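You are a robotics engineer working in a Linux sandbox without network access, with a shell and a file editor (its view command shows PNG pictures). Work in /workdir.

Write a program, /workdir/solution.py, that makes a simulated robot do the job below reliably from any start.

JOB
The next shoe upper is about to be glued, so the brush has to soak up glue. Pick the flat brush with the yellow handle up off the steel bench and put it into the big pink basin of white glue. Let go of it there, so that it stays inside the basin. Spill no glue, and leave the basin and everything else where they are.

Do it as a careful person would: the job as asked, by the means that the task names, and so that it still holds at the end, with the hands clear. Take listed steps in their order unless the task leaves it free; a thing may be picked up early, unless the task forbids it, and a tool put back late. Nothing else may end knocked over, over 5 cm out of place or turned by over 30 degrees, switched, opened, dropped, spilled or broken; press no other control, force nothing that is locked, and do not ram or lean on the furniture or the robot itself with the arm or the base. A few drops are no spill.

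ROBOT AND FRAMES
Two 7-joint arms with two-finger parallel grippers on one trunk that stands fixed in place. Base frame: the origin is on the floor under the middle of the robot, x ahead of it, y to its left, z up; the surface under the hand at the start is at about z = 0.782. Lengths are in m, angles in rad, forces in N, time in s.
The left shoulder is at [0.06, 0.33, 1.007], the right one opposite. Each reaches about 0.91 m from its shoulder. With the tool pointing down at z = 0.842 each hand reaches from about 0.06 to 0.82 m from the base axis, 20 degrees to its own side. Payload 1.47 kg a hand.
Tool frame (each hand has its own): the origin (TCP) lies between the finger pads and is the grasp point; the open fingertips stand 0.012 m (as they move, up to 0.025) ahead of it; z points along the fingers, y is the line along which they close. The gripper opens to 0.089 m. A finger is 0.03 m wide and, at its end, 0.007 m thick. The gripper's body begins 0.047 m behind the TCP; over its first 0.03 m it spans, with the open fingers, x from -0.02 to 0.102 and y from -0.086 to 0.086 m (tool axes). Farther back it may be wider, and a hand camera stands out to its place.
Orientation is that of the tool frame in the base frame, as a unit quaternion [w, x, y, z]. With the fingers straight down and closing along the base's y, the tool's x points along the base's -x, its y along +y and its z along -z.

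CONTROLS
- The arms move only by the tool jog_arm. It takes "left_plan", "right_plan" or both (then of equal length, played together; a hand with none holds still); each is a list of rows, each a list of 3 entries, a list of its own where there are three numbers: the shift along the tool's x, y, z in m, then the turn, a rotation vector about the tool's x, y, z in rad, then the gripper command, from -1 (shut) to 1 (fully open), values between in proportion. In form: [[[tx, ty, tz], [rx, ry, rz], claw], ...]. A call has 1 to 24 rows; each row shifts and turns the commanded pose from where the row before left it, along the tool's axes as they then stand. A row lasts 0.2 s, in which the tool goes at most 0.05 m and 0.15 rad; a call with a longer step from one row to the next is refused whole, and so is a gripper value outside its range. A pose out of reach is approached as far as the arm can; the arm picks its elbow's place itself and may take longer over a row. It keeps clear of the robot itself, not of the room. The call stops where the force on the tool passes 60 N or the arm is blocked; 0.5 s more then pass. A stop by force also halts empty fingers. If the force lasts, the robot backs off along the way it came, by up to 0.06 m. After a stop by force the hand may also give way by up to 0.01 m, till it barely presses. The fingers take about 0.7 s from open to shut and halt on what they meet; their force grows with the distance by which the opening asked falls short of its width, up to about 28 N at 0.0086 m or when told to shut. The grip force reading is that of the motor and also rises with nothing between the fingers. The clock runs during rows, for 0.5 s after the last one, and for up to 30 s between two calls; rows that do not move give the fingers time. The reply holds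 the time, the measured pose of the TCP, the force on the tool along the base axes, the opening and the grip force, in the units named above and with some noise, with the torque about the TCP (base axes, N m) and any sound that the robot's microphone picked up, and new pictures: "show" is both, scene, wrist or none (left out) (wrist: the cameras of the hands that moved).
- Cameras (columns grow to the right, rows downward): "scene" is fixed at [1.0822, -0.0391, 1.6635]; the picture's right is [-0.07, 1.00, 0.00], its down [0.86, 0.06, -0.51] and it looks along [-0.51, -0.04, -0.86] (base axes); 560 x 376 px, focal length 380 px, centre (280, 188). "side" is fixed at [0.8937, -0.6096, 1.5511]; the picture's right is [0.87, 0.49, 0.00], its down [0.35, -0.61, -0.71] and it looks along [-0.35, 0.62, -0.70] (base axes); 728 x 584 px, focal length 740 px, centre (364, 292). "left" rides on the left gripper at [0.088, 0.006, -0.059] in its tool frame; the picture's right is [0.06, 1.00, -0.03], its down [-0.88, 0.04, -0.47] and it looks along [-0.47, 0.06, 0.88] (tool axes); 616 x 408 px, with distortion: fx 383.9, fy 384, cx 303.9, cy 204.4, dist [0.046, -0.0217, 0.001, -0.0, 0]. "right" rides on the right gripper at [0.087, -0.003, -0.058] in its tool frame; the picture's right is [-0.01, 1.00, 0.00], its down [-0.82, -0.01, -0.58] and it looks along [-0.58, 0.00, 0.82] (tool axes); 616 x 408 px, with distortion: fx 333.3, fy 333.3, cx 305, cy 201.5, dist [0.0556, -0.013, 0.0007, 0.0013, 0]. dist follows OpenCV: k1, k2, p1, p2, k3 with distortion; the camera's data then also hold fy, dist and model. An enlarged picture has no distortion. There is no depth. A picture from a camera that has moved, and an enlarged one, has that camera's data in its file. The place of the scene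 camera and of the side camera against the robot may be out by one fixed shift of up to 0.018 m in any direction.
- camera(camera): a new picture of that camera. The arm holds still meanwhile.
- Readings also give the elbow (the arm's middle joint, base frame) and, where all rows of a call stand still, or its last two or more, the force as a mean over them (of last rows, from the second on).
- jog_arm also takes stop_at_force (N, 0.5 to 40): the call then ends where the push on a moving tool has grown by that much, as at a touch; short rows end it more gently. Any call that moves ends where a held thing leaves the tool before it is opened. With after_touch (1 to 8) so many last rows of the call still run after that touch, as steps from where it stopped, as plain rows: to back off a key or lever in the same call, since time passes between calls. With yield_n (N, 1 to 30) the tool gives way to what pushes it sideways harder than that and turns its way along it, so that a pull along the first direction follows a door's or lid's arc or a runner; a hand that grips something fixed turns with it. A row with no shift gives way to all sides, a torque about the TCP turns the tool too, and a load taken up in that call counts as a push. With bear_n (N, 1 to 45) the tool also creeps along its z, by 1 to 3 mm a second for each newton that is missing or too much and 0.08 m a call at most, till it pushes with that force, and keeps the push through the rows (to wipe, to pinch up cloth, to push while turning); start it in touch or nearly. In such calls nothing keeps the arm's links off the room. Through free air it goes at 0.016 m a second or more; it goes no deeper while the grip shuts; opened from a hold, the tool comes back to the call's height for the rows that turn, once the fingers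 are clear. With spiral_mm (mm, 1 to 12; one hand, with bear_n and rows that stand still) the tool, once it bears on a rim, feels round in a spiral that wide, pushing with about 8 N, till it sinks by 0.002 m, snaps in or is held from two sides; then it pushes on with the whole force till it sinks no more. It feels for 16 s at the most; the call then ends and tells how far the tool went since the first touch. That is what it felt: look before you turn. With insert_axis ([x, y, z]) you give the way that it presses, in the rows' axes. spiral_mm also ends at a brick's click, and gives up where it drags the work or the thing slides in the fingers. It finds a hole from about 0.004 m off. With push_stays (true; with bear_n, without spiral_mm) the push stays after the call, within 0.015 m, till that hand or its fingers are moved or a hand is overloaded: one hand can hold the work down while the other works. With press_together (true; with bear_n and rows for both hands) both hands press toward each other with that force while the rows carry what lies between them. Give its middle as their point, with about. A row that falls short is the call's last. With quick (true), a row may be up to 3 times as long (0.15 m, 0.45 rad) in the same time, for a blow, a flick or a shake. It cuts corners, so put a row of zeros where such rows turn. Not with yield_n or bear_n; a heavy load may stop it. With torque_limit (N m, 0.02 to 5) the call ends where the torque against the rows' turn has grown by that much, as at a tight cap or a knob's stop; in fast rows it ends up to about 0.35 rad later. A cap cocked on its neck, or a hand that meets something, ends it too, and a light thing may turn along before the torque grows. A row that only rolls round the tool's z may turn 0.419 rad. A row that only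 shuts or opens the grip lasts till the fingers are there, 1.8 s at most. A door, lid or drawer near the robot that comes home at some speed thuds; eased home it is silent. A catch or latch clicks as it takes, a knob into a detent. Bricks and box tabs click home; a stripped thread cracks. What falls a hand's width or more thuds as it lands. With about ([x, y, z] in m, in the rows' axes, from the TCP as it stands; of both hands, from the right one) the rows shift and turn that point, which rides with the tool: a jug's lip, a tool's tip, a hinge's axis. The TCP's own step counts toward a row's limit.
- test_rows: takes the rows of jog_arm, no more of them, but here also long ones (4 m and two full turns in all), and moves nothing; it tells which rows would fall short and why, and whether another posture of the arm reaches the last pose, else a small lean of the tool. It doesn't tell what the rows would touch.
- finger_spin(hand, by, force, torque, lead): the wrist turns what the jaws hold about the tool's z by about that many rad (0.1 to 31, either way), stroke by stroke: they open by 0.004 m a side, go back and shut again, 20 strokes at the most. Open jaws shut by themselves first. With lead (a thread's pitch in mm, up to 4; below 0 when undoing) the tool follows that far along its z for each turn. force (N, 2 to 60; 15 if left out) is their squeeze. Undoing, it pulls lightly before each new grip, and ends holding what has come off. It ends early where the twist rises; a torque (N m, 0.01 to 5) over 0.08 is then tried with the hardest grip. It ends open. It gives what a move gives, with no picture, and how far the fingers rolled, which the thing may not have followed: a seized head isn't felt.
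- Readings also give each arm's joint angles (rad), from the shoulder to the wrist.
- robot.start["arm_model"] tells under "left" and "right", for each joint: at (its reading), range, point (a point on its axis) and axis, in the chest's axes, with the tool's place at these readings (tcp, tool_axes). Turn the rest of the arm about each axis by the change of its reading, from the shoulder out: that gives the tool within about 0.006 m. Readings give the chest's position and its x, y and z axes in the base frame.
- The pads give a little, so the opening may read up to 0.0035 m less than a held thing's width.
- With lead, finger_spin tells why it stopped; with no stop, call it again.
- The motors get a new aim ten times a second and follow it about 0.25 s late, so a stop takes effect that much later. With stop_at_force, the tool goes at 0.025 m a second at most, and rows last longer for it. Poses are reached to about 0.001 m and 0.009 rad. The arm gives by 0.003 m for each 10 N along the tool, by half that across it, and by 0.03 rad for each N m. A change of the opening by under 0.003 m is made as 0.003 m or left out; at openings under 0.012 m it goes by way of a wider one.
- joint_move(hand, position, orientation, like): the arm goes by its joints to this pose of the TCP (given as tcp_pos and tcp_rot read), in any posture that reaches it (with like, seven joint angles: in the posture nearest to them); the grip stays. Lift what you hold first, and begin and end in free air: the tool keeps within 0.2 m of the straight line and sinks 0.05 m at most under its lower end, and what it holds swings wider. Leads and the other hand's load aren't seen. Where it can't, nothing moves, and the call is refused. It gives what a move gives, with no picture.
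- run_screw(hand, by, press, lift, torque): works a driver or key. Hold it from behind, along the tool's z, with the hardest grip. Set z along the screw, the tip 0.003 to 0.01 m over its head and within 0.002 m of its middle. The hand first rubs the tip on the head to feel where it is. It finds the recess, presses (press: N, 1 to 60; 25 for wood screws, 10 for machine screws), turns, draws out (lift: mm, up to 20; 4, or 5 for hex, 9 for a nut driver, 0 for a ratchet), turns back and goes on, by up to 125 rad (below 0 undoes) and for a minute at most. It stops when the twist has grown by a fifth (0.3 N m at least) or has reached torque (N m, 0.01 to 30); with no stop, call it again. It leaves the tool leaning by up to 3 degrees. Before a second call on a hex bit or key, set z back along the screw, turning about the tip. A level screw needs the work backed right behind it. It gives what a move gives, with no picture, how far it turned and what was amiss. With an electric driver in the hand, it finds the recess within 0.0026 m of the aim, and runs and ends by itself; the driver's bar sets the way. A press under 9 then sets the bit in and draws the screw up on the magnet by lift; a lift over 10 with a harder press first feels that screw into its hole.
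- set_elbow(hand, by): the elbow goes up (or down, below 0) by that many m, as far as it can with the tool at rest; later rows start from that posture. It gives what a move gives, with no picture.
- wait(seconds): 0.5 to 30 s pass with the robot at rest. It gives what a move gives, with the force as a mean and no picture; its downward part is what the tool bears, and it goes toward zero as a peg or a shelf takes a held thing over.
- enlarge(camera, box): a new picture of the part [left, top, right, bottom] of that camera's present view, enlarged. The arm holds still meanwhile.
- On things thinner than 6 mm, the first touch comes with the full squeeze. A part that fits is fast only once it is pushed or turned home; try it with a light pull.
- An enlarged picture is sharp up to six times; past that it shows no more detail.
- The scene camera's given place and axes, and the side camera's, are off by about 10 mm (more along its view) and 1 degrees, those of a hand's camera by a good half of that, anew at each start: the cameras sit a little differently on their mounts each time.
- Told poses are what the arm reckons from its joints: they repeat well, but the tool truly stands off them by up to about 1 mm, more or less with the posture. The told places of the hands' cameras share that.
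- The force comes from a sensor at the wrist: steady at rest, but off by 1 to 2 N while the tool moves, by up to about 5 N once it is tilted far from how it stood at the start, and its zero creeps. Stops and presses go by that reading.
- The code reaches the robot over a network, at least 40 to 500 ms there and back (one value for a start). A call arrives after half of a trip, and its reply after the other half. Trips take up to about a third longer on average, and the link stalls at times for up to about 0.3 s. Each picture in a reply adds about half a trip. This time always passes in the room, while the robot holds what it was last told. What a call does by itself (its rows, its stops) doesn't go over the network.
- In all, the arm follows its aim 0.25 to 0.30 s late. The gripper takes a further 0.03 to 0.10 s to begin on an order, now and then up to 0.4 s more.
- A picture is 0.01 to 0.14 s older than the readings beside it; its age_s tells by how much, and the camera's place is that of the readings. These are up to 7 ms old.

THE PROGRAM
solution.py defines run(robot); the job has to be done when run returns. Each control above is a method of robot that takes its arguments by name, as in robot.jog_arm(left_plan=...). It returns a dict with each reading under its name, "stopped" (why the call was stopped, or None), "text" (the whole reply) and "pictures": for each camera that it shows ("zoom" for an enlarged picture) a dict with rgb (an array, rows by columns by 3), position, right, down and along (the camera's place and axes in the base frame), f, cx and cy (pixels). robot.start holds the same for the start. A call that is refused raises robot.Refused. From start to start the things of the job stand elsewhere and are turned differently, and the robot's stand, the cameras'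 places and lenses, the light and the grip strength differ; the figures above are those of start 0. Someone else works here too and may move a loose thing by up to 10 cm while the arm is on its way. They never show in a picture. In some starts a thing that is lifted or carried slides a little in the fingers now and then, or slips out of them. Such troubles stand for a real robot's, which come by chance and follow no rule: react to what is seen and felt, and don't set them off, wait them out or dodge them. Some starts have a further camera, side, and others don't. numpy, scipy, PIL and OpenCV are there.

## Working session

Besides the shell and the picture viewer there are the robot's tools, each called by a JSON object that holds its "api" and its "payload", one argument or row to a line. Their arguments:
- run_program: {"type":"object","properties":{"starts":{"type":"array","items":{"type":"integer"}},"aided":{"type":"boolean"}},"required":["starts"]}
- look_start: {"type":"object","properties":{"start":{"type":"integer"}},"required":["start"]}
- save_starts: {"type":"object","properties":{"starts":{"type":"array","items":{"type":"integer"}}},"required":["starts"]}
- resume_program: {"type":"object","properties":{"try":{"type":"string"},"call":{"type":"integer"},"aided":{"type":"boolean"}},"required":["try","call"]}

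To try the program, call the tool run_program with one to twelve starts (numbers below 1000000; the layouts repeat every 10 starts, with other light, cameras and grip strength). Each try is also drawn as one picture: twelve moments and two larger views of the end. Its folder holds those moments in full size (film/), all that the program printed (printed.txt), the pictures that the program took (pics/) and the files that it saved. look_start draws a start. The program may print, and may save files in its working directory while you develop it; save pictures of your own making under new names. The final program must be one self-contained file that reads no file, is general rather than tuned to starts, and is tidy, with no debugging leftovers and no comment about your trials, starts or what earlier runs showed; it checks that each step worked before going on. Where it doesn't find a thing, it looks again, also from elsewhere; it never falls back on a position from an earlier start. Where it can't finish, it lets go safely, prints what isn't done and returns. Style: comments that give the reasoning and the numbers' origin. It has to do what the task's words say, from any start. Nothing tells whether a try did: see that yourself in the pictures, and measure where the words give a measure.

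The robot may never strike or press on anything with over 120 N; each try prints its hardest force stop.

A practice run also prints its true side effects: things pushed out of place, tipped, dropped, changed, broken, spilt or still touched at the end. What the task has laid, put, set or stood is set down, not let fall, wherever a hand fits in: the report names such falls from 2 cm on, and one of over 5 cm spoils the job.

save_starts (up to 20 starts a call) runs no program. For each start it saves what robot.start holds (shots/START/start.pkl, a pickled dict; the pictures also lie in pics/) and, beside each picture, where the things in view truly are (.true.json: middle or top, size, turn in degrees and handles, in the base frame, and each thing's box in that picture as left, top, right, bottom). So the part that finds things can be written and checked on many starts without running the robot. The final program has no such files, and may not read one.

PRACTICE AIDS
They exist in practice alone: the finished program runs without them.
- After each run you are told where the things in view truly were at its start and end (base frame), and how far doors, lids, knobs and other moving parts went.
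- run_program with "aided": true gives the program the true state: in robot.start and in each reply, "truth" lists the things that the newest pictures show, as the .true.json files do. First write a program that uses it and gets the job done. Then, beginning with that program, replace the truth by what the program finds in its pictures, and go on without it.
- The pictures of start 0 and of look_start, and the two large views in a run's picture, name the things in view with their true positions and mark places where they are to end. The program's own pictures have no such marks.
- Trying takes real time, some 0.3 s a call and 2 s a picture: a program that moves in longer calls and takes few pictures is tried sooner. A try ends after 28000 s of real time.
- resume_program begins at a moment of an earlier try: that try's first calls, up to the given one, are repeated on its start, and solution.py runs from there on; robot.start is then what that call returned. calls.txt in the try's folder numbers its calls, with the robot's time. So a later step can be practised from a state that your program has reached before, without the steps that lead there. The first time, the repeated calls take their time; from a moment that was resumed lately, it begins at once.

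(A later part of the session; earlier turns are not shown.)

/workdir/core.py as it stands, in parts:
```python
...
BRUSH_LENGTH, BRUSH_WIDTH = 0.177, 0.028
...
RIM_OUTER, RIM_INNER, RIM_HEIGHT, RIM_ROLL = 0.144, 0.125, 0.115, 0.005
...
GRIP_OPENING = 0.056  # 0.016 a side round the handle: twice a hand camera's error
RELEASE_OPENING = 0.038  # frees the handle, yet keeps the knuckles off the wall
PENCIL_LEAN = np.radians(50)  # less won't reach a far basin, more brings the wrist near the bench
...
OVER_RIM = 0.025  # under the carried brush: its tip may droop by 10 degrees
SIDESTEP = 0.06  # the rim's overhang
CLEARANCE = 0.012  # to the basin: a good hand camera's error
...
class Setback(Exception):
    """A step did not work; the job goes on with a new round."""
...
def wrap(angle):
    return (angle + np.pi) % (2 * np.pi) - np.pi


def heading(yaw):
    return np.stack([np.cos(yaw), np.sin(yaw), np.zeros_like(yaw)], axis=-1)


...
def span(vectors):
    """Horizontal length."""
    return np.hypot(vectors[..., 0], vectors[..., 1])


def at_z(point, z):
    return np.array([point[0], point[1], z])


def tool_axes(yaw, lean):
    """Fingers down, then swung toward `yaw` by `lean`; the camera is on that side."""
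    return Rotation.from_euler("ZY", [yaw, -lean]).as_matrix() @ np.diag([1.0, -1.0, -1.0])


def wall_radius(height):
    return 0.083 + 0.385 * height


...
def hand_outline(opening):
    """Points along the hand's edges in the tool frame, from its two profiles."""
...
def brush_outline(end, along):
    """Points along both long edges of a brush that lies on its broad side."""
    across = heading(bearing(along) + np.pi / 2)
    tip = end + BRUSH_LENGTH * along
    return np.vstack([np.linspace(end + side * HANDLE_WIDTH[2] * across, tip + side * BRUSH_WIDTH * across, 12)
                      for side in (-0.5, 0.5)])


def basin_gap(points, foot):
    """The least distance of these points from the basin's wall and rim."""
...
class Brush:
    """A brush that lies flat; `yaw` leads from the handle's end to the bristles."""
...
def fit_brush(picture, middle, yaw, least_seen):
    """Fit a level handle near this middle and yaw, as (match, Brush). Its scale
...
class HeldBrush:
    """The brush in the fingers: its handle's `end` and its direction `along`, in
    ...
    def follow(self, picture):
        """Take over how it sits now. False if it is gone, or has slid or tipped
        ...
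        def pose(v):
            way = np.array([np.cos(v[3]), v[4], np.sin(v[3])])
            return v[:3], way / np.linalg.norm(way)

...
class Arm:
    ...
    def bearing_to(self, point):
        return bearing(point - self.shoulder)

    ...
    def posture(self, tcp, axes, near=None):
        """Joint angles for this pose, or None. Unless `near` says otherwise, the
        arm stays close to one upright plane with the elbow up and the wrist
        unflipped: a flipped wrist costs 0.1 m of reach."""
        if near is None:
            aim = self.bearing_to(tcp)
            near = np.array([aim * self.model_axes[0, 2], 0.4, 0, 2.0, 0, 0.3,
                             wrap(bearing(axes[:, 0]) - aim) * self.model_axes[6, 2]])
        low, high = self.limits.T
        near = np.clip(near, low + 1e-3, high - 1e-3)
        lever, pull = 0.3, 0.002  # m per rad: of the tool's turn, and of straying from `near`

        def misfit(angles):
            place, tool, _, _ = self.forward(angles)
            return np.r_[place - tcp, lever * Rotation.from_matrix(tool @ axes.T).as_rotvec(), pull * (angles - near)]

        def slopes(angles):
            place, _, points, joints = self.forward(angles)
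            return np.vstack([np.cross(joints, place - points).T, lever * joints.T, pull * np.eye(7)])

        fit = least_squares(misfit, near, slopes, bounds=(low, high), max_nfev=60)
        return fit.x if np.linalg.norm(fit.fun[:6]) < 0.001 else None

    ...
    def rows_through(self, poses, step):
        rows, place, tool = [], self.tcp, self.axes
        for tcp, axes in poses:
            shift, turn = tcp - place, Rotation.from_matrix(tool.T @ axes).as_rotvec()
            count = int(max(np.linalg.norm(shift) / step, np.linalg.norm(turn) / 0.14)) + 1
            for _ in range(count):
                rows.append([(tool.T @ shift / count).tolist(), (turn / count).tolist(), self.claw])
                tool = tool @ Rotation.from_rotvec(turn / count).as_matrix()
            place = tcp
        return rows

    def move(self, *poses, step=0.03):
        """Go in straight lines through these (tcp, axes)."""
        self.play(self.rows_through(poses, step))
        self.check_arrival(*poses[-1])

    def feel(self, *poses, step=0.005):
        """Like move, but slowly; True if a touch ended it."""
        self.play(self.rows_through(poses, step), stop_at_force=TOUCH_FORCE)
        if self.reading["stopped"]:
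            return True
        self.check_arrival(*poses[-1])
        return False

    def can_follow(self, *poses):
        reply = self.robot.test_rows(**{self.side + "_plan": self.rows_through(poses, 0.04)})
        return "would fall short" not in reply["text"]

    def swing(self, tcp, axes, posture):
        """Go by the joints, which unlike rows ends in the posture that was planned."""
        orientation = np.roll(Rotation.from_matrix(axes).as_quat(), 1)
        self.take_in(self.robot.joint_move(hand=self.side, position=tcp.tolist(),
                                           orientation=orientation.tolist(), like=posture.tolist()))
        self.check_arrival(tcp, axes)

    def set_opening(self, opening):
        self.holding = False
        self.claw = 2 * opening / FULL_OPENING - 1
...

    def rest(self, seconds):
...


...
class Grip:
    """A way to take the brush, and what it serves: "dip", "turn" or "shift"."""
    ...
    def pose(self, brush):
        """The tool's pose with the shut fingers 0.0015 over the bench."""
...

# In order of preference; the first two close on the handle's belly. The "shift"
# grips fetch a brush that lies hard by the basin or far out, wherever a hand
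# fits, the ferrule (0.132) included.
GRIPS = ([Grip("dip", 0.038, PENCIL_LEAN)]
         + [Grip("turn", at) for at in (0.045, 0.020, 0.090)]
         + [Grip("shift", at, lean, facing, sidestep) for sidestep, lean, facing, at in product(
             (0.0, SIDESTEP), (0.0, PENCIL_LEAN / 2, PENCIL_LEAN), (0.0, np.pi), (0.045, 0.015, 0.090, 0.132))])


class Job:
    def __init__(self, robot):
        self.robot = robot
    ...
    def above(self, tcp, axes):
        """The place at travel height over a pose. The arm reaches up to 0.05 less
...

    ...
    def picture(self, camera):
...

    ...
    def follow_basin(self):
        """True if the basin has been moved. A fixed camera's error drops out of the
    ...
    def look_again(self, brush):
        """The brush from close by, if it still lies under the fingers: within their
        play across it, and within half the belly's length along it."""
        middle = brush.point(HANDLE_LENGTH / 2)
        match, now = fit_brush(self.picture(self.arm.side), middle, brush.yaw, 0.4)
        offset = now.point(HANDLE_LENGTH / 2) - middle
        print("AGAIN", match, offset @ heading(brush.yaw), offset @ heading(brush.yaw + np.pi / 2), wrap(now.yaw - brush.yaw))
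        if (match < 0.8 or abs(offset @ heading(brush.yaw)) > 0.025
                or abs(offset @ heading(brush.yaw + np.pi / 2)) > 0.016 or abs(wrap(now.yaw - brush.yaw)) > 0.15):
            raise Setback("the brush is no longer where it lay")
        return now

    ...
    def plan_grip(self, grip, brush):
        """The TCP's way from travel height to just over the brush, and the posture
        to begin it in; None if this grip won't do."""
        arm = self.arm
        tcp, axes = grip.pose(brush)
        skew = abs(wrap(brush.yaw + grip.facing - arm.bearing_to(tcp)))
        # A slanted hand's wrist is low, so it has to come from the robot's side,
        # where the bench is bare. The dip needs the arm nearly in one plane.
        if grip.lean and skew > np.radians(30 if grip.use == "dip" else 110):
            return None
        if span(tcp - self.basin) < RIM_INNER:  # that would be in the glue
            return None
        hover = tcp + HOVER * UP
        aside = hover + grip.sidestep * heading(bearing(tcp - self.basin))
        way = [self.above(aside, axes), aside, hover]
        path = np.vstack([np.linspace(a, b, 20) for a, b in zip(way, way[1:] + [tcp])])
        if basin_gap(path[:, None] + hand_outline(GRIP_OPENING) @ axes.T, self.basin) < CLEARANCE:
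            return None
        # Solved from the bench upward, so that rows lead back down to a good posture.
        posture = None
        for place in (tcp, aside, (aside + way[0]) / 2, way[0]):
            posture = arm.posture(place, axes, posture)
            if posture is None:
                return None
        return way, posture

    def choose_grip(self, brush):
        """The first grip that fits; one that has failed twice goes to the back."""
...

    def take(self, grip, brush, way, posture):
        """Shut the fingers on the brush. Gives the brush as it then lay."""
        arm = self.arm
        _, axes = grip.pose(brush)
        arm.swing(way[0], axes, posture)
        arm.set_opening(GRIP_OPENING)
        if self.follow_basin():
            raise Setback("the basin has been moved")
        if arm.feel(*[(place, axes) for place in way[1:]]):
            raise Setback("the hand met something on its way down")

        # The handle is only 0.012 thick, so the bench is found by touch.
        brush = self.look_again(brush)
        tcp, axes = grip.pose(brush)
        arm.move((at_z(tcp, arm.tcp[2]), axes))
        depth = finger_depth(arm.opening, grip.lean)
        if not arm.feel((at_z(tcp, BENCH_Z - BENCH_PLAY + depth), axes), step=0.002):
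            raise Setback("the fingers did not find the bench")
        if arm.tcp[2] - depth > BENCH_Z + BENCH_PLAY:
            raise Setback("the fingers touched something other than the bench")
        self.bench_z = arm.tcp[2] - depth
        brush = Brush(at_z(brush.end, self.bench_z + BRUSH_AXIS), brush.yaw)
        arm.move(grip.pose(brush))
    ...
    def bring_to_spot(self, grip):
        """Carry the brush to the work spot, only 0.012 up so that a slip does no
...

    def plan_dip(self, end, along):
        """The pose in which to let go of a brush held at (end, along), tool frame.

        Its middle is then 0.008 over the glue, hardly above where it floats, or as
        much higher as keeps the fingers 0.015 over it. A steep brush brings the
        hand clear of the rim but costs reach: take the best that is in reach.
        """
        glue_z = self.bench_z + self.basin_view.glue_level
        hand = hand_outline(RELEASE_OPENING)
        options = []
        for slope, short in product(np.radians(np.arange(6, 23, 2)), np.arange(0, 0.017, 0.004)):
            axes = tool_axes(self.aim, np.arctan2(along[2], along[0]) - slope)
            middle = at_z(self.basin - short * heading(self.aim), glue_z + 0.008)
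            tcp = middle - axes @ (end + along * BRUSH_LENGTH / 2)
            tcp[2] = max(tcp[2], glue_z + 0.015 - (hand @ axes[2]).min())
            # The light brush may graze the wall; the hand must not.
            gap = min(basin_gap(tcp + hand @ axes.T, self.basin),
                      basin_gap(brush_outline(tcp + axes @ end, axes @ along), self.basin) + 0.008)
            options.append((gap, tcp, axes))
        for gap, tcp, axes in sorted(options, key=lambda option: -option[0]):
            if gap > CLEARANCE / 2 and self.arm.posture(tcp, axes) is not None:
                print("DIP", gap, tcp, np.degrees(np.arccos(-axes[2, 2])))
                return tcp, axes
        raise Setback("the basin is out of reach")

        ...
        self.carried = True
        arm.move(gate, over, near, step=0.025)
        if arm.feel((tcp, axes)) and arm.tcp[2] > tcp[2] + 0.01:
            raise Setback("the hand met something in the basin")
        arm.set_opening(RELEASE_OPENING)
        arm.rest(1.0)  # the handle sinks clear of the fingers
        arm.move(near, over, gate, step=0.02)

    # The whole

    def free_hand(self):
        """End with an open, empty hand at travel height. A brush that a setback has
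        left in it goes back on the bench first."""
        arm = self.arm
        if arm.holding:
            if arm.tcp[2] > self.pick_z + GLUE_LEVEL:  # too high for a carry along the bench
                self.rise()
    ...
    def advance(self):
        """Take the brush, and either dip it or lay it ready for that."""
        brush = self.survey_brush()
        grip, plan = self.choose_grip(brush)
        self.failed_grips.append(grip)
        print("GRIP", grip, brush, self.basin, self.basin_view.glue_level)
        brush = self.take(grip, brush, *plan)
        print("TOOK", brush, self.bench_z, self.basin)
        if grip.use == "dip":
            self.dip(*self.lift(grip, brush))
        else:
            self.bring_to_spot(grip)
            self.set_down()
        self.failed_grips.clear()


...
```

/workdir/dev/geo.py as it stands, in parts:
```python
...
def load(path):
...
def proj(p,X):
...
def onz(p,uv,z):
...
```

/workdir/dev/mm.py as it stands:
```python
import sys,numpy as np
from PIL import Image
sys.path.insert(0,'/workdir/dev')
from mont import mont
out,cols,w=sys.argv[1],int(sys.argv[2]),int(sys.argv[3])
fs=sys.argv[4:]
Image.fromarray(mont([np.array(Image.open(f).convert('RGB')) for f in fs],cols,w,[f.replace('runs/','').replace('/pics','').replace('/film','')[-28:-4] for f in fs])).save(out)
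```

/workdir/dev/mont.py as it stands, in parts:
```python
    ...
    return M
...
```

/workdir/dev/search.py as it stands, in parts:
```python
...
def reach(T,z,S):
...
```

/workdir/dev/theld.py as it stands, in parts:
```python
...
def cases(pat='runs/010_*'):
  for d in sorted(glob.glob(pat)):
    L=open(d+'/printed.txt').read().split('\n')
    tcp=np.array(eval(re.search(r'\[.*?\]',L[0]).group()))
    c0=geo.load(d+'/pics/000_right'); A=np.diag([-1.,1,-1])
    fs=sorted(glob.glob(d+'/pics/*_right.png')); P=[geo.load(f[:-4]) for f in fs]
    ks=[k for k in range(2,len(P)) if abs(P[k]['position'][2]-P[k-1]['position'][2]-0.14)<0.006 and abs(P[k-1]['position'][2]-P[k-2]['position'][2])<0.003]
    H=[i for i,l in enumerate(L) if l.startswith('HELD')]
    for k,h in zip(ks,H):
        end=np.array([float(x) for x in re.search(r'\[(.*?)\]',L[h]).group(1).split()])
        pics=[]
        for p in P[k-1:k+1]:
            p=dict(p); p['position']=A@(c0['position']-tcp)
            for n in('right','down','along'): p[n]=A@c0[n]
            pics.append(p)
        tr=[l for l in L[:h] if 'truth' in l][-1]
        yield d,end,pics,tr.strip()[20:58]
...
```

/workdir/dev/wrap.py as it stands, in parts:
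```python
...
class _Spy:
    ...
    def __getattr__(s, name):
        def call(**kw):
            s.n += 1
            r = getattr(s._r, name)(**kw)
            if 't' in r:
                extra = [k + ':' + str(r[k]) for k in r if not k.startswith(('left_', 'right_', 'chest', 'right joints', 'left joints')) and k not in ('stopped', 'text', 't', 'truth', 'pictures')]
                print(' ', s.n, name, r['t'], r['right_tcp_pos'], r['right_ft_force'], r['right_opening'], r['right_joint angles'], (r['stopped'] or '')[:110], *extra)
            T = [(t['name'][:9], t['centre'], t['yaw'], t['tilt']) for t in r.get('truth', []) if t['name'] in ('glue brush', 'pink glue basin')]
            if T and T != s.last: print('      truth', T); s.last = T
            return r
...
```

```bash
cd /workdir && P=runs/010_start102/pics; python3 dev/mm.py /tmp/m.png 2 728 $P/027_right.png $P/024_right.png $P/031_side.png $P/030_scene.png; ls runs/010_start102/film; python3 - <<'E'
import json
for c in ('side','scene'):
    print([(t['name'],t.get('centre'),t.get('size')) for t in json.load(open(f'/workdir/shots/2/pics/000_{c}.true.json'))['things']])
E
```

```text
00_0s.png
01_15s.png
02_33s.png
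03_52s.png
04_63s.png
05_87s.png
06_97s.png
07_121s.png
08_140s.png
09_160s.png
10_189s.png
11_200s.png
[('glue brush', [0.652, -0.27, 0.789], [0.177, 0.028, 0.012]), ('pink glue basin', [0.861, -0.127, 0.84], [0.286, 0.286, 0.115])]
[('glue brush', [0.652, -0.27, 0.789], [0.177, 0.028, 0.012]), ('pink glue basin', [0.861, -0.127, 0.84], [0.286, 0.286, 0.115])]
```

View /tmp/m.png

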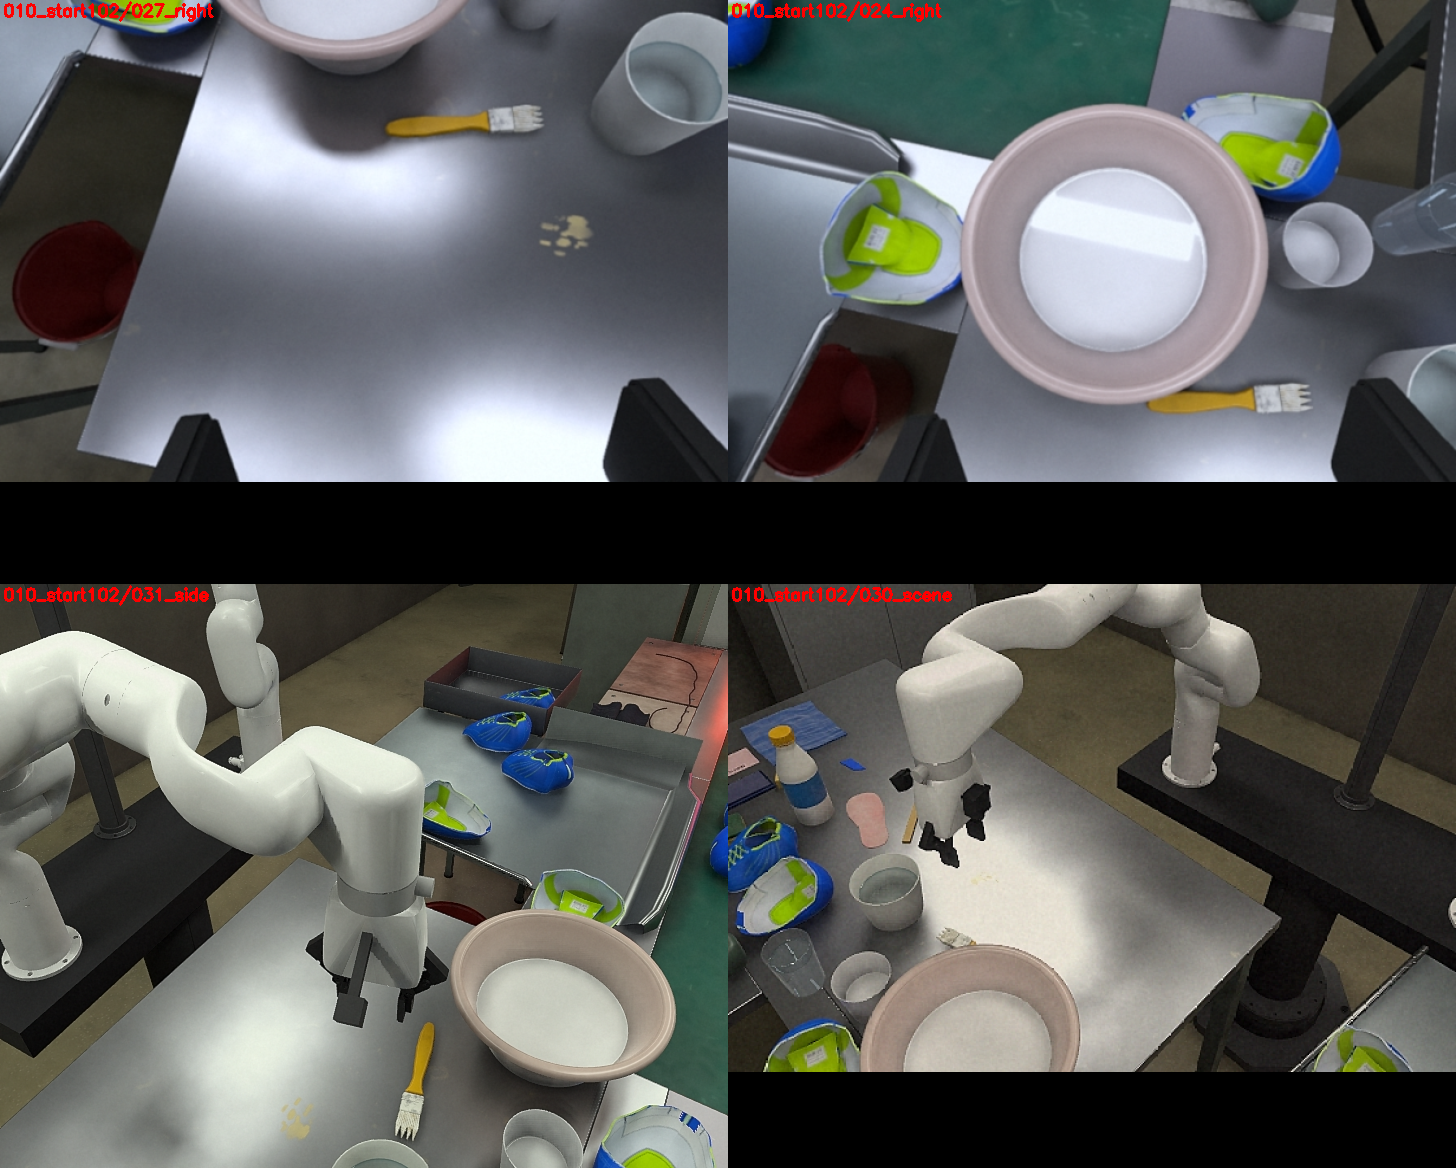

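```bash
cd /workdir && cat > dev/top.py <<'E'
import sys,glob; sys.path.insert(0,'dev'); sys.path.insert(0,'.')
from geo import *
# top-down mosaic at bench level from the first two wrist views
tiles=[]
Z=[.781,.774,.783,.774,.782,.788,.775,.784,.778,.788]
for k in range(10):
    d=f'runs/010_start{100+k}/pics/'; fs=sorted(glob.glob(d+'*_right.png'))[1:3]
    X,Y=np.meshgrid(np.arange(1.05,0.3,-0.002),np.arange(0.2,-0.6,-0.002),indexing='ij'); out=np.zeros(X.shape+(3,),np.uint8)
    for f in fs:
        p=load(f[:-4]); u=proj(p,np.c_[X.ravel(),Y.ravel(),np.full(X.size,Z[k])]).reshape(*X.shape,2).astype(np.float32)
        im=cv2.remap(p['rgb'],u,None,cv2.INTER_LINEAR); m=im.sum(2)>0; out[m]=im[m]
    for x in np.arange(.4,1.05,.1): r=int(round((1.05-x)/.002)); out[r,::4]=(0,255,255)
    for y in np.arange(-.5,.2,.1): c=int(round((.2-y)/.002)); out[::4,c]=(0,255,255)
    cv2.putText(out,str(k),(3,20),0,.7,(255,0,0),2); tiles.append(out)
tiles+=[tiles[0]*0]*2
Image.fromarray(np.vstack([np.hstack(tiles[i:i+4]) for i in(0,4,8)])).save('/tmp/m.png')
p=load('runs/010_start102/pics/027_right')
print(onz(p,[(546,93),(500,95)],.783))
for h in(.08,.1,.11,.12): print(h,onz(p,[(584,57.5),(528,57)],.783+h))
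p=load('runs/010_start102/pics/024_right')
for h in(0,.06,.08,.1): print(h,onz(p,np.array([(600,245),(645,245),(583,245)])*616/728,.783+h))
E
python3 dev/top.py
```

```text
[[ 0.77669892 -0.49351818  0.783     ]
 [ 0.76635806 -0.43360432  0.783     ]]
0.08 [[ 0.7712769  -0.48471123  0.863     ]
 [ 0.76487497 -0.42424485  0.863     ]]
0.1 [[ 0.75500313 -0.47037319  0.883     ]
 [ 0.74895765 -0.41327353  0.883     ]]
0.11 [[ 0.74686624 -0.46320416  0.893     ]
 [ 0.740999   -0.40778787  0.893     ]]
0.12 [[ 0.73872936 -0.45603514  0.903     ]
 [ 0.73304034 -0.40230221  0.903     ]]
0 [[ 0.92370983 -0.3899542   0.783     ]
 [ 0.9319711  -0.44114771  0.783     ]
 [ 0.92055523 -0.37041527  0.783     ]]
0.06 [[ 0.90536263 -0.35986749  0.843     ]
 [ 0.91260671 -0.40475768  0.843     ]
 [ 0.90259645 -0.34273434  0.843     ]]
0.08 [[ 0.8992469  -0.34983859  0.863     ]
 [ 0.90615192 -0.39262767  0.863     ]
 [ 0.89661019 -0.33350736  0.863     ]]
0.1 [[ 0.89313116 -0.33980969  0.883     ]
 [ 0.89969712 -0.38049766  0.883     ]
 [ 0.89062393 -0.32428039  0.883     ]]
```

View /tmp/m.png

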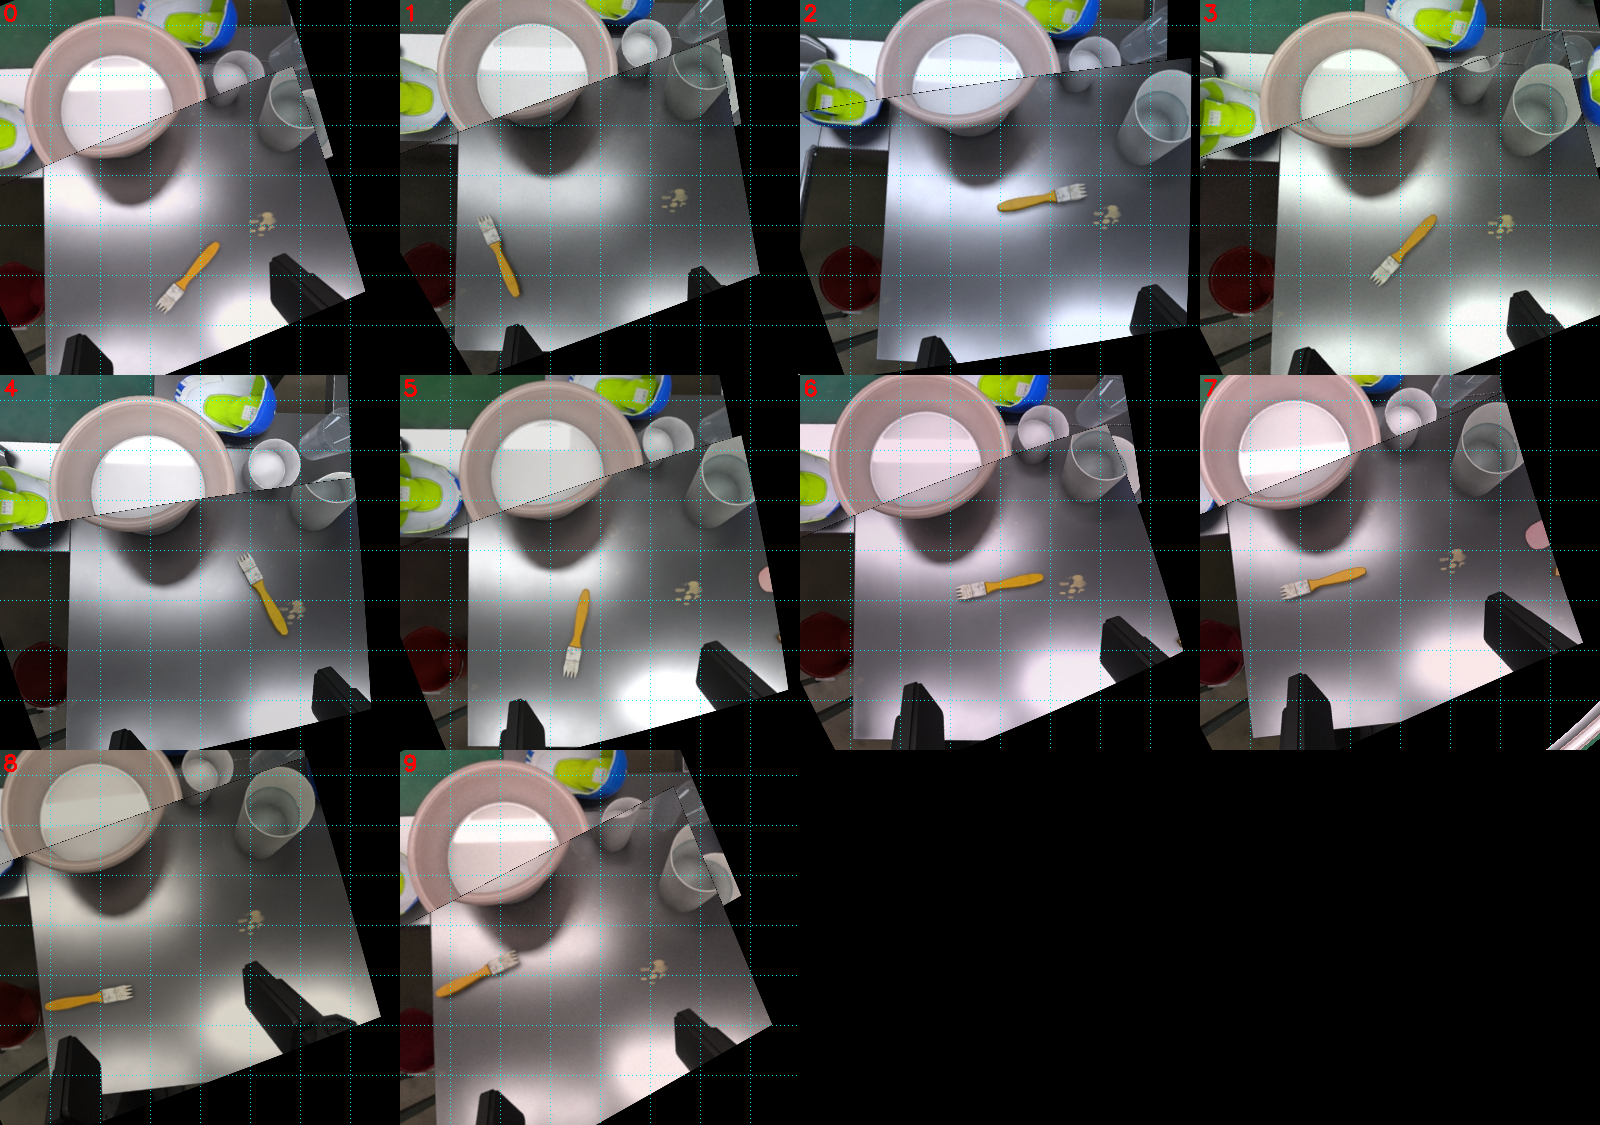

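```bash
cd /workdir && python3 - <<'E'
s=open('core.py').read()
def rep(a,b):
    global s
    assert s.count(a)==1,(s.count(a),a)
    s=s.replace(a,b)

rep('''        fit = least_squares(misfit, near, slopes, bounds=(low, high), max_nfev=60)
        return fit.x if np.linalg.norm(fit.fun[:6]) < 0.001 else None''',
'''        fit = least_squares(misfit, near, slopes, bounds=(low, high), method="dogbox", max_nfev=60)
        return fit.x if np.linalg.norm(fit.fun[:6]) < 0.002 else None''')

rep('''# In order of preference; the first two close on the handle's belly. The "shift"
# grips fetch a brush that lies hard by the basin or far out, wherever a hand
# fits, the ferrule (0.132) included.
GRIPS = ([Grip("dip", 0.038, PENCIL_LEAN)]
         + [Grip("turn", at) for at in (0.045, 0.020, 0.090)]
         + [Grip("shift", at, lean, facing, sidestep) for sidestep, lean, facing, at in product(
             (0.0, SIDESTEP), (0.0, PENCIL_LEAN / 2, PENCIL_LEAN), (0.0, np.pi), (0.045, 0.015, 0.090, 0.132))])
''','''# In order of preference; the first two close on the handle's belly. The "shift"
# grips fetch a brush that lies hard by the basin or far out, wherever a hand
# fits, the ferrule (0.132) included. Those come first that keep the camera,
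# which stands out by 0.115, over the brush: nothing else can stand there.
SHIFT_HOLDS = ((0.045, 0.0), (0.132, np.pi), (0.015, 0.0), (0.090, np.pi),
               (0.090, 0.0), (0.045, np.pi), (0.015, np.pi))
GRIPS = ([Grip("dip", 0.038, PENCIL_LEAN)]
         + [Grip("turn", at) for at in (0.045, 0.075, 0.020)]
         + [Grip("shift", at, lean, facing, sidestep) for sidestep, lean, (at, facing)
            in product((0.0, SIDESTEP), (0.0, PENCIL_LEAN / 2, PENCIL_LEAN), SHIFT_HOLDS)])
''')

rep('''        """The TCP's way from travel height to just over the brush, and the posture
        to begin it in; None if this grip won't do."""''','''        """The poses from travel height to just over the brush, and the posture to
        begin them in; None if this grip won't do."""''')
rep('''        way = [self.above(aside, axes), aside, hover]
        path = np.vstack([np.linspace(a, b, 20) for a, b in zip(way, way[1:] + [tcp])])
        if basin_gap(path[:, None] + hand_outline(GRIP_OPENING) @ axes.T, self.basin) < CLEARANCE:
            return None
        # Solved from the bench upward, so that rows lead back down to a good posture.
        posture = None
        for place in (tcp, aside, (aside + way[0]) / 2, way[0]):
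            posture = arm.posture(place, axes, posture)
            if posture is None:
                return None
        return way, posture
''','''        # At travel height the pencil's lean would straighten the wrist, which may
        # then flip on the way down; another 15 degrees keep it bent.
        high = tool_axes(arm.bearing_to(tcp), grip.lean + np.radians(15)) if grip.use == "dip" else axes
        way = [(self.above(aside, high), high), (aside, axes), (hover, axes)]
        # Checked from the bench upward, so that rows lead back down to a good posture.
        hand, posture = hand_outline(GRIP_OPENING), None
        for place, tool in subdivide([(tcp, axes)] + way[::-1], 0.02):
            if basin_gap(place + hand @ tool.T, self.basin) < CLEARANCE:
                return None
            posture = arm.posture(place, tool, posture)
            if posture is None:
                return None
        return way, posture
''')
rep('''def wall_radius(height):''','''def subdivide(poses, step):
    """These (tcp, axes) with more in between, at most `step` apart, and turned
    by less than the 0.15 that a row allows."""
    path = [poses[0]]
    for (start, tool), (goal, axes) in zip(poses, poses[1:]):
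        shift, turn = goal - start, Rotation.from_matrix(tool.T @ axes).as_rotvec()
        count = int(max(np.linalg.norm(shift) / step, np.linalg.norm(turn) / 0.14)) + 1
        path += [(start + share * shift, tool @ Rotation.from_rotvec(share * turn).as_matrix())
                 for share in np.arange(1, count + 1) / count]
    return path


def wall_radius(height):''')
rep('''        rows, place, tool = [], self.tcp, self.axes
        for tcp, axes in poses:
            shift, turn = tcp - place, Rotation.from_matrix(tool.T @ axes).as_rotvec()
            count = int(max(np.linalg.norm(shift) / step, np.linalg.norm(turn) / 0.14)) + 1
            for _ in range(count):
                rows.append([(tool.T @ shift / count).tolist(), (turn / count).tolist(), self.claw])
                tool = tool @ Rotation.from_rotvec(turn / count).as_matrix()
            place = tcp
        return rows
''','''        path = subdivide([(self.tcp, self.axes), *poses], step)
        return [[(tool.T @ (goal - start)).tolist(), Rotation.from_matrix(tool.T @ axes).as_rotvec().tolist(),
                 self.claw] for (start, tool), (goal, axes) in zip(path, path[1:])]
''')
rep('''        _, axes = grip.pose(brush)
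        arm.swing(way[0], axes, posture)
''','''        arm.swing(*way[0], posture)
''')
rep('''        if arm.feel(*[(place, axes) for place in way[1:]]):''','''        if arm.feel(*way[1:]):''')
rep('''        brush = self.look_again(brush)
        arm.set_opening(0)
''','''        if grip.use == "dip":  # now that the level is known, see just where the fingers will close
            brush = self.look_again(brush)
        arm.set_opening(0)
''')
rep("fit_brush(self.picture(self.arm.side), middle, brush.yaw, 0.4)","fit_brush(self.picture(self.arm.side), middle, brush.yaw, 0.3)")

a=s.index('    def plan_dip'); b=s.index('    # The whole')
s=s[:a]+'''    def plan_dip(self, held):
        """The poses of the dip: level over the basin, and the one to let go in.

        The brush's middle is then 0.008 over the glue, hardly above where it floats,
        or as much higher as keeps the fingers 0.015 over it. A steep brush brings
        the hand clear of the rim but costs reach: take the best that is in reach.
        """
        glue_z = self.bench_z + self.basin_view.glue_level
        hand = hand_outline(RELEASE_OPENING)
        options = []
        for slope, short in product(np.radians(np.arange(2, 23, 2)), np.arange(0, 0.021, 0.004)):
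            axes = tool_axes(self.aim, held.lean - slope)
            middle = at_z(self.basin - short * heading(self.aim), glue_z + 0.008)
            tcp = middle - axes @ (held.end + held.along * BRUSH_LENGTH / 2)
            tcp[2] = max(tcp[2], glue_z + 0.015 - (hand @ axes[2]).min())
            # The light brush may graze the wall; the hand must not.
            gap = min(basin_gap(tcp + hand @ axes.T, self.basin),
                      basin_gap(brush_outline(tcp + axes @ held.end, axes @ held.along), self.basin) + 0.008)
            options.append((gap, tcp, axes))
        for gap, tcp, axes in sorted(options, key=lambda option: -option[0]):
            if gap > CLEARANCE / 2 and self.arm.posture(tcp, axes) is not None:
                print("DIP", gap, tcp, np.degrees(np.arccos(-axes[2, 2])))
                return (at_z(tcp, self.arm.tcp[2]), tool_axes(self.aim, held.lean)), (tcp, axes)
        raise Setback("the basin is out of reach")

    def lift(self, grip, brush):
        """Raise the brush over the work spot to above the rim; gives the HeldBrush."""
        arm = self.arm
        end = arm.axes.T @ (brush.end - arm.tcp) * (1, 0, 1)  # the pads have centred it
        held = HeldBrush(self.picture(arm.side), arm, end, np.array([np.cos(grip.lean), 0, np.sin(grip.lean)]))
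        self.bring_to_spot(grip)
        arm.move((at_z(arm.tcp, self.pick_z + RIM_HEIGHT + OVER_RIM), arm.axes), step=0.025)
        return held

    def dip(self, held):
        """Carry the brush level over the rim, tip its bristles into the glue, let
        go and come back out the same way. Before the rim, and again before going
        down, see how the brush sits and where the basin stands."""
        arm = self.arm

        def look_and_plan():
            self.follow_basin()
            if not held.follow(self.picture(arm.side)):
                raise Setback("the brush has slid too far in the fingers")
            return self.plan_dip(held)

        over, release = look_and_plan()
        gate = (at_z(self.work_spot, arm.tcp[2]), over[1])
        if not arm.can_follow(gate, over, release):
            raise Setback("the arm's posture does not lead into the basin")
        self.carried = True
        arm.move(gate, over, step=0.025)

        over, release = look_and_plan()
        if arm.feel(over, release) and arm.tcp[2] > release[0][2] + 0.01:
            raise Setback("the hand met something in the basin")
        arm.set_opening(RELEASE_OPENING)
        arm.rest(1.0)  # the handle sinks clear of the fingers
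        arm.move(over, gate, step=0.02)

'''+s[b:]
rep("self.dip(*self.lift(grip, brush))","self.dip(self.lift(grip, brush))")
open('core.py','w').write(s)
E
cat > dev/cover.py <<'E'
import sys,pickle,time,collections; sys.path.insert(0,'.')
import numpy as np, core
from core import *
np.set_printoptions(suppress=True,precision=3,linewidth=170)
class R: start=pickle.load(open('shots/1/start.pkl','rb'))
class V:
    glue_level=0.048
    def __init__(s,c): s.c=c
    def foot(s,z): return at_z(s.c,z)
L=[((.506,-.178,139),(.832,-.035)),((.541,-.003,23),(.887,-.073)),((.652,-.27,-78),(.861,-.127)),((.557,-.215,138),(.842,-.127)),((.605,-.329,28),(.81,-.106)),((.531,-.153,169),(.841,-.087)),((.63,-.196,102),(.856,-.056)),((.633,-.046,106),(.87,.005)),((.549,.021,-80),(.896,.004)),((.599,.044,-64),(.827,-.012))]
TUB=[(285,125),(288,93),(342,138),(327,128),(315,130),(311,127),(287,102),(276,96),(260,82),(284,135)]
TUB=[np.array([1.05-r*.002,.2-c*.002,0]) for c,r in TUB]
j=Job(R); rng=np.random.default_rng(0)
def tryit(c,yaw,k):
    j.basin_view=V(L[k][1]); b=Brush(at_z(c,0.788)-0.0885*heading(yaw),yaw)
    if span(brush_outline(b.end,heading(yaw))-j.basin).min()<0.088: return 'x',1,None
    try: g,(way,post)=j.choose_grip(b)
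    except Setback: return None,1,None
    t,a=g.pose(b); P=t+hand_outline(GRIP_OPENING)@a.T
    return g,np.hypot(np.maximum(span(P-TUB[k])-.062,0),np.maximum(P[:,2]-.782-.085,0)).min(),post
for k,(b,B) in enumerate(L): print(*tryit(b[:2],np.radians(b[2]),k))
for mode in('moved','fallen','spot'):
  t=time.time(); C=collections.Counter(); Q=[]
  for k in range(300):
    b,B=L[k%10]; j.basin_view=V(B)
    if mode=='moved': c=np.array(b[:2])+rng.uniform(0.05,0.1)*heading(rng.uniform(0,7))[:2]; yaw=np.radians(b[2])
    elif mode=='fallen': c=(j.basin-rng.uniform(.12,.28)*heading(j.aim+rng.normal()*.15))[:2]; yaw=j.aim+rng.normal()*.8
    else: yaw=j.aim+rng.normal()*.2; c=(j.work_spot+.044*heading(yaw))[:2]+rng.normal(size=2)*.01
    g,tub,post=tryit(c,yaw,k%10)
    if g=='x': continue
    C[(g.use,g.at,round(float(g.lean),1),round(g.facing),g.sidestep) if g else None]+=1
    if g and g.use=='dip': Q.append(post)
    if not g: print('none',k%10,c.round(2),round(np.degrees(wrap(yaw-j.aim))),span(c-B).round(3))
    if tub<0.015: print('tub',k%10,c.round(2),g,tub)
  print(mode,C,time.time()-t,np.percentile(abs(np.array(Q)[:,[2,4]]),[50,90,100],axis=0).T.ravel())
class H: end=np.array([-0.035,0,-0.0075]); along=np.array([np.cos(PENCIL_LEAN),0,np.sin(PENCIL_LEAN)]); lean=PENCIL_LEAN
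j.arm.reading=dict(j.arm.reading); j.arm.reading['right_tcp_pos']=[0,0,0.95]
for D in(0.74,0.78,0.83,0.87,0.9,0.92,0.93,0.95):
    j.basin_view=V(j.arm.shoulder+D*heading(0.33)); print(D,end=' ')
    try:
        o,r=j.plan_dip(H); print('   path gap',min(basin_gap(p+hand_outline(RELEASE_OPENING)@a.T,j.basin) for p,a in subdivide([o,r],.005)),min(basin_gap(brush_outline(p+a@H.end,a@H.along),j.basin) for p,a in subdivide([o,r],.005)))
    except Setback as e: print(e)
E
python3 dev/cover.py
```

```text
Grip(use='turn', at=0.045, lean=0.0, facing=0.0, sidestep=0.0) 0.18740359176111923 [ 0.253  0.067 -0.     1.89  -0.001  1.185 -2.173]
Grip(use='dip', at=0.038, lean=np.float64(0.8726646259971648), facing=0.0, sidestep=0.0) 0.3972089818859823 [ 0.833 -0.017 -0.212  2.701  0.006 -0.677 -0.007]
Grip(use='turn', at=0.045, lean=0.0, facing=0.0, sidestep=0.0) 0.11286052699136155 [0.174 0.411 0.001 1.427 0.    1.304 1.535]
Grip(use='turn', at=0.045, lean=0.0, facing=0.0, sidestep=0.0) 0.17413480406768106 [ 0.161  0.208 -0.     1.711 -0.001  1.222 -2.247]
Grip(use='turn', at=0.045, lean=0.0, facing=0.0, sidestep=0.0) 0.10408880994666134 [-0.038  0.109 -0.     1.837 -0.001  1.195 -0.527]
Grip(use='turn', at=0.045, lean=0.0, facing=0.0, sidestep=0.0) 0.224747244593943 [ 0.167  0.226  0.169  1.691 -0.04   1.227 -2.604]
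Grip(use='turn', at=0.045, lean=0.0, facing=0.0, sidestep=0.0) 0.13207972914096072 [ 0.157  0.389 -0.     1.46  -0.001  1.293 -1.623]
Grip(use='turn', at=0.045, lean=0.0, facing=0.0, sidestep=0.0) 0.21744775010790915 [ 0.393  0.589 -0.     1.155 -0.001  1.398 -1.457]
Grip(use='turn', at=0.045, lean=0.0, facing=0.0, sidestep=0.0) 0.3498509191346056 [0.685 0.537 0.001 1.238 0.    1.367 2.082]
Grip(use='turn', at=0.045, lean=0.0, facing=0.0, sidestep=0.0) 0.31687470141036284 [0.671 0.771 0.001 0.856 0.    1.515 1.788]
none 2 [ 0.74 -0.26] -92 0.179
tub 6 [ 0.72 -0.17] Grip(use='shift', at=0.015, lean=0.0, facing=3.141592653589793, sidestep=0.0) 0.01411482806108636
none 7 [0.66 0.04] 84 0.21
none 7 [0.67 0.01] 84 0.204
none 9 [0.66 0.07] -87 0.187
none 7 [ 0.72 -0.01] 84 0.147
none 9 [ 0.68 -0.  ] -87 0.147
none 9 [0.68 0.09] -87 0.175
none 9 [0.68 0.08] -87 0.171
none 9 [0.66 0.09] -87 0.196
none 9 [ 0.66 -0.01] -87 0.166
none 7 [0.71 0.  ] 84 0.161
none 9 [0.68 0.09] -87 0.178
none 9 [0.67 0.  ] -87 0.155
none 7 [0.68 0.02] 84 0.187
none 2 [ 0.72 -0.23] -92 0.173
none 7 [0.66 0.04] 84 0.212
none 7 [ 0.69 -0.03] 84 0.18
tub 2 [ 0.72 -0.33] Grip(use='turn', at=0.075, lean=0.0, facing=0.0, sidestep=0.0) 0.011101765739235396
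moved Counter({('turn', 0.045, 0.0, 0, 0.0): 193, ('dip', 0.038, 0.9, 0, 0.0): 43, None: 17, ('turn', 0.075, 0.0, 0, 0.0): 13, ('shift', 0.132, 0.0, 3, 0.0): 8, ('shift', 0.015, 0.0, 3, 0.0): 6, ('shift', 0.132, 0.4, 3, 0.0): 6, ('turn', 0.02, 0.0, 0, 0.0): 5, ('shift', 0.015, 0.4, 0, 0.0): 3, ('shift', 0.132, 0.9, 3, 0.06): 2, ('shift', 0.09, 0.0, 0, 0.0): 1, ('shift', 0.015, 0.0, 0, 0.0): 1, ('shift', 0.015, 0.9, 0, 0.0): 1, ('shift', 0.09, 0.0, 3, 0.0): 1}) 16.148292779922485 [0.313 0.595 0.85  0.057 0.174 0.637]
none 3 [ 0.68 -0.18] -88 0.172
none 0 [ 0.72 -0.07] 97 0.122
none 0 [ 0.71 -0.06] -88 0.123
none 4 [ 0.68 -0.15] -109 0.141
none 5 [ 0.67 -0.1 ] -99 0.172
none 1 [ 0.78 -0.17] 102 0.147
none 3 [ 0.73 -0.19] -65 0.125
none 8 [ 0.77 -0.03] 107 0.134
none 9 [ 0.7  -0.06] 80 0.133
none 2 [ 0.69 -0.16] 91 0.171
fallen Counter({('dip', 0.038, 0.9, 0, 0.0): 94, ('turn', 0.045, 0.0, 0, 0.0): 65, ('shift', 0.015, 0.0, 3, 0.0): 17, ('shift', 0.045, 0.0, 3, 0.0): 14, ('turn', 0.02, 0.0, 0, 0.0): 12, ('shift', 0.015, 0.9, 0, 0.0): 12, None: 10, ('shift', 0.045, 0.9, 0, 0.06): 6, ('shift', 0.132, 0.4, 3, 0.0): 3, ('shift', 0.015, 0.4, 0, 0.0): 3, ('shift', 0.015, 0.9, 0, 0.06): 3, ('shift', 0.09, 0.0, 0, 0.0): 1}) 11.040759801864624 [0.261 0.595 0.921 0.029 0.134 0.304]
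spot Counter({('dip', 0.038, 0.9, 0, 0.0): 297, ('turn', 0.045, 0.0, 0, 0.0): 3}) 6.4336326122283936 [0.143 0.346 0.603 0.014 0.053 0.139]
0.74 DIP 0.02333171154052229 [ 0.707 -0.108  0.881] 28.000000000000007
   path gap 0.025143988377883838 0.015331711540522291
0.78 DIP 0.023331711540522278 [ 0.745 -0.095  0.881] 28.000000000000007
   path gap 0.025143988377883838 0.01533171154052228
0.83 DIP 0.023331711540522278 [ 0.793 -0.079  0.881] 28.000000000000007
   path gap 0.025143988377883838 0.015331711540522189
0.87 DIP 0.02333171154052229 [ 0.83  -0.066  0.881] 28.000000000000007
   path gap 0.025143988377883838 0.015331711540522291
0.9 DIP 0.016974987381464923 [ 0.859 -0.056  0.876] 34.0
   path gap 0.016974987381464923 0.01203558163527283
0.92 DIP 0.009899059995436311 [ 0.877 -0.05   0.874] 42.00000000000001
   path gap 0.009899059995436305 0.012283825131825138
0.93 the basin is out of reach
0.95 the basin is out of reach
```

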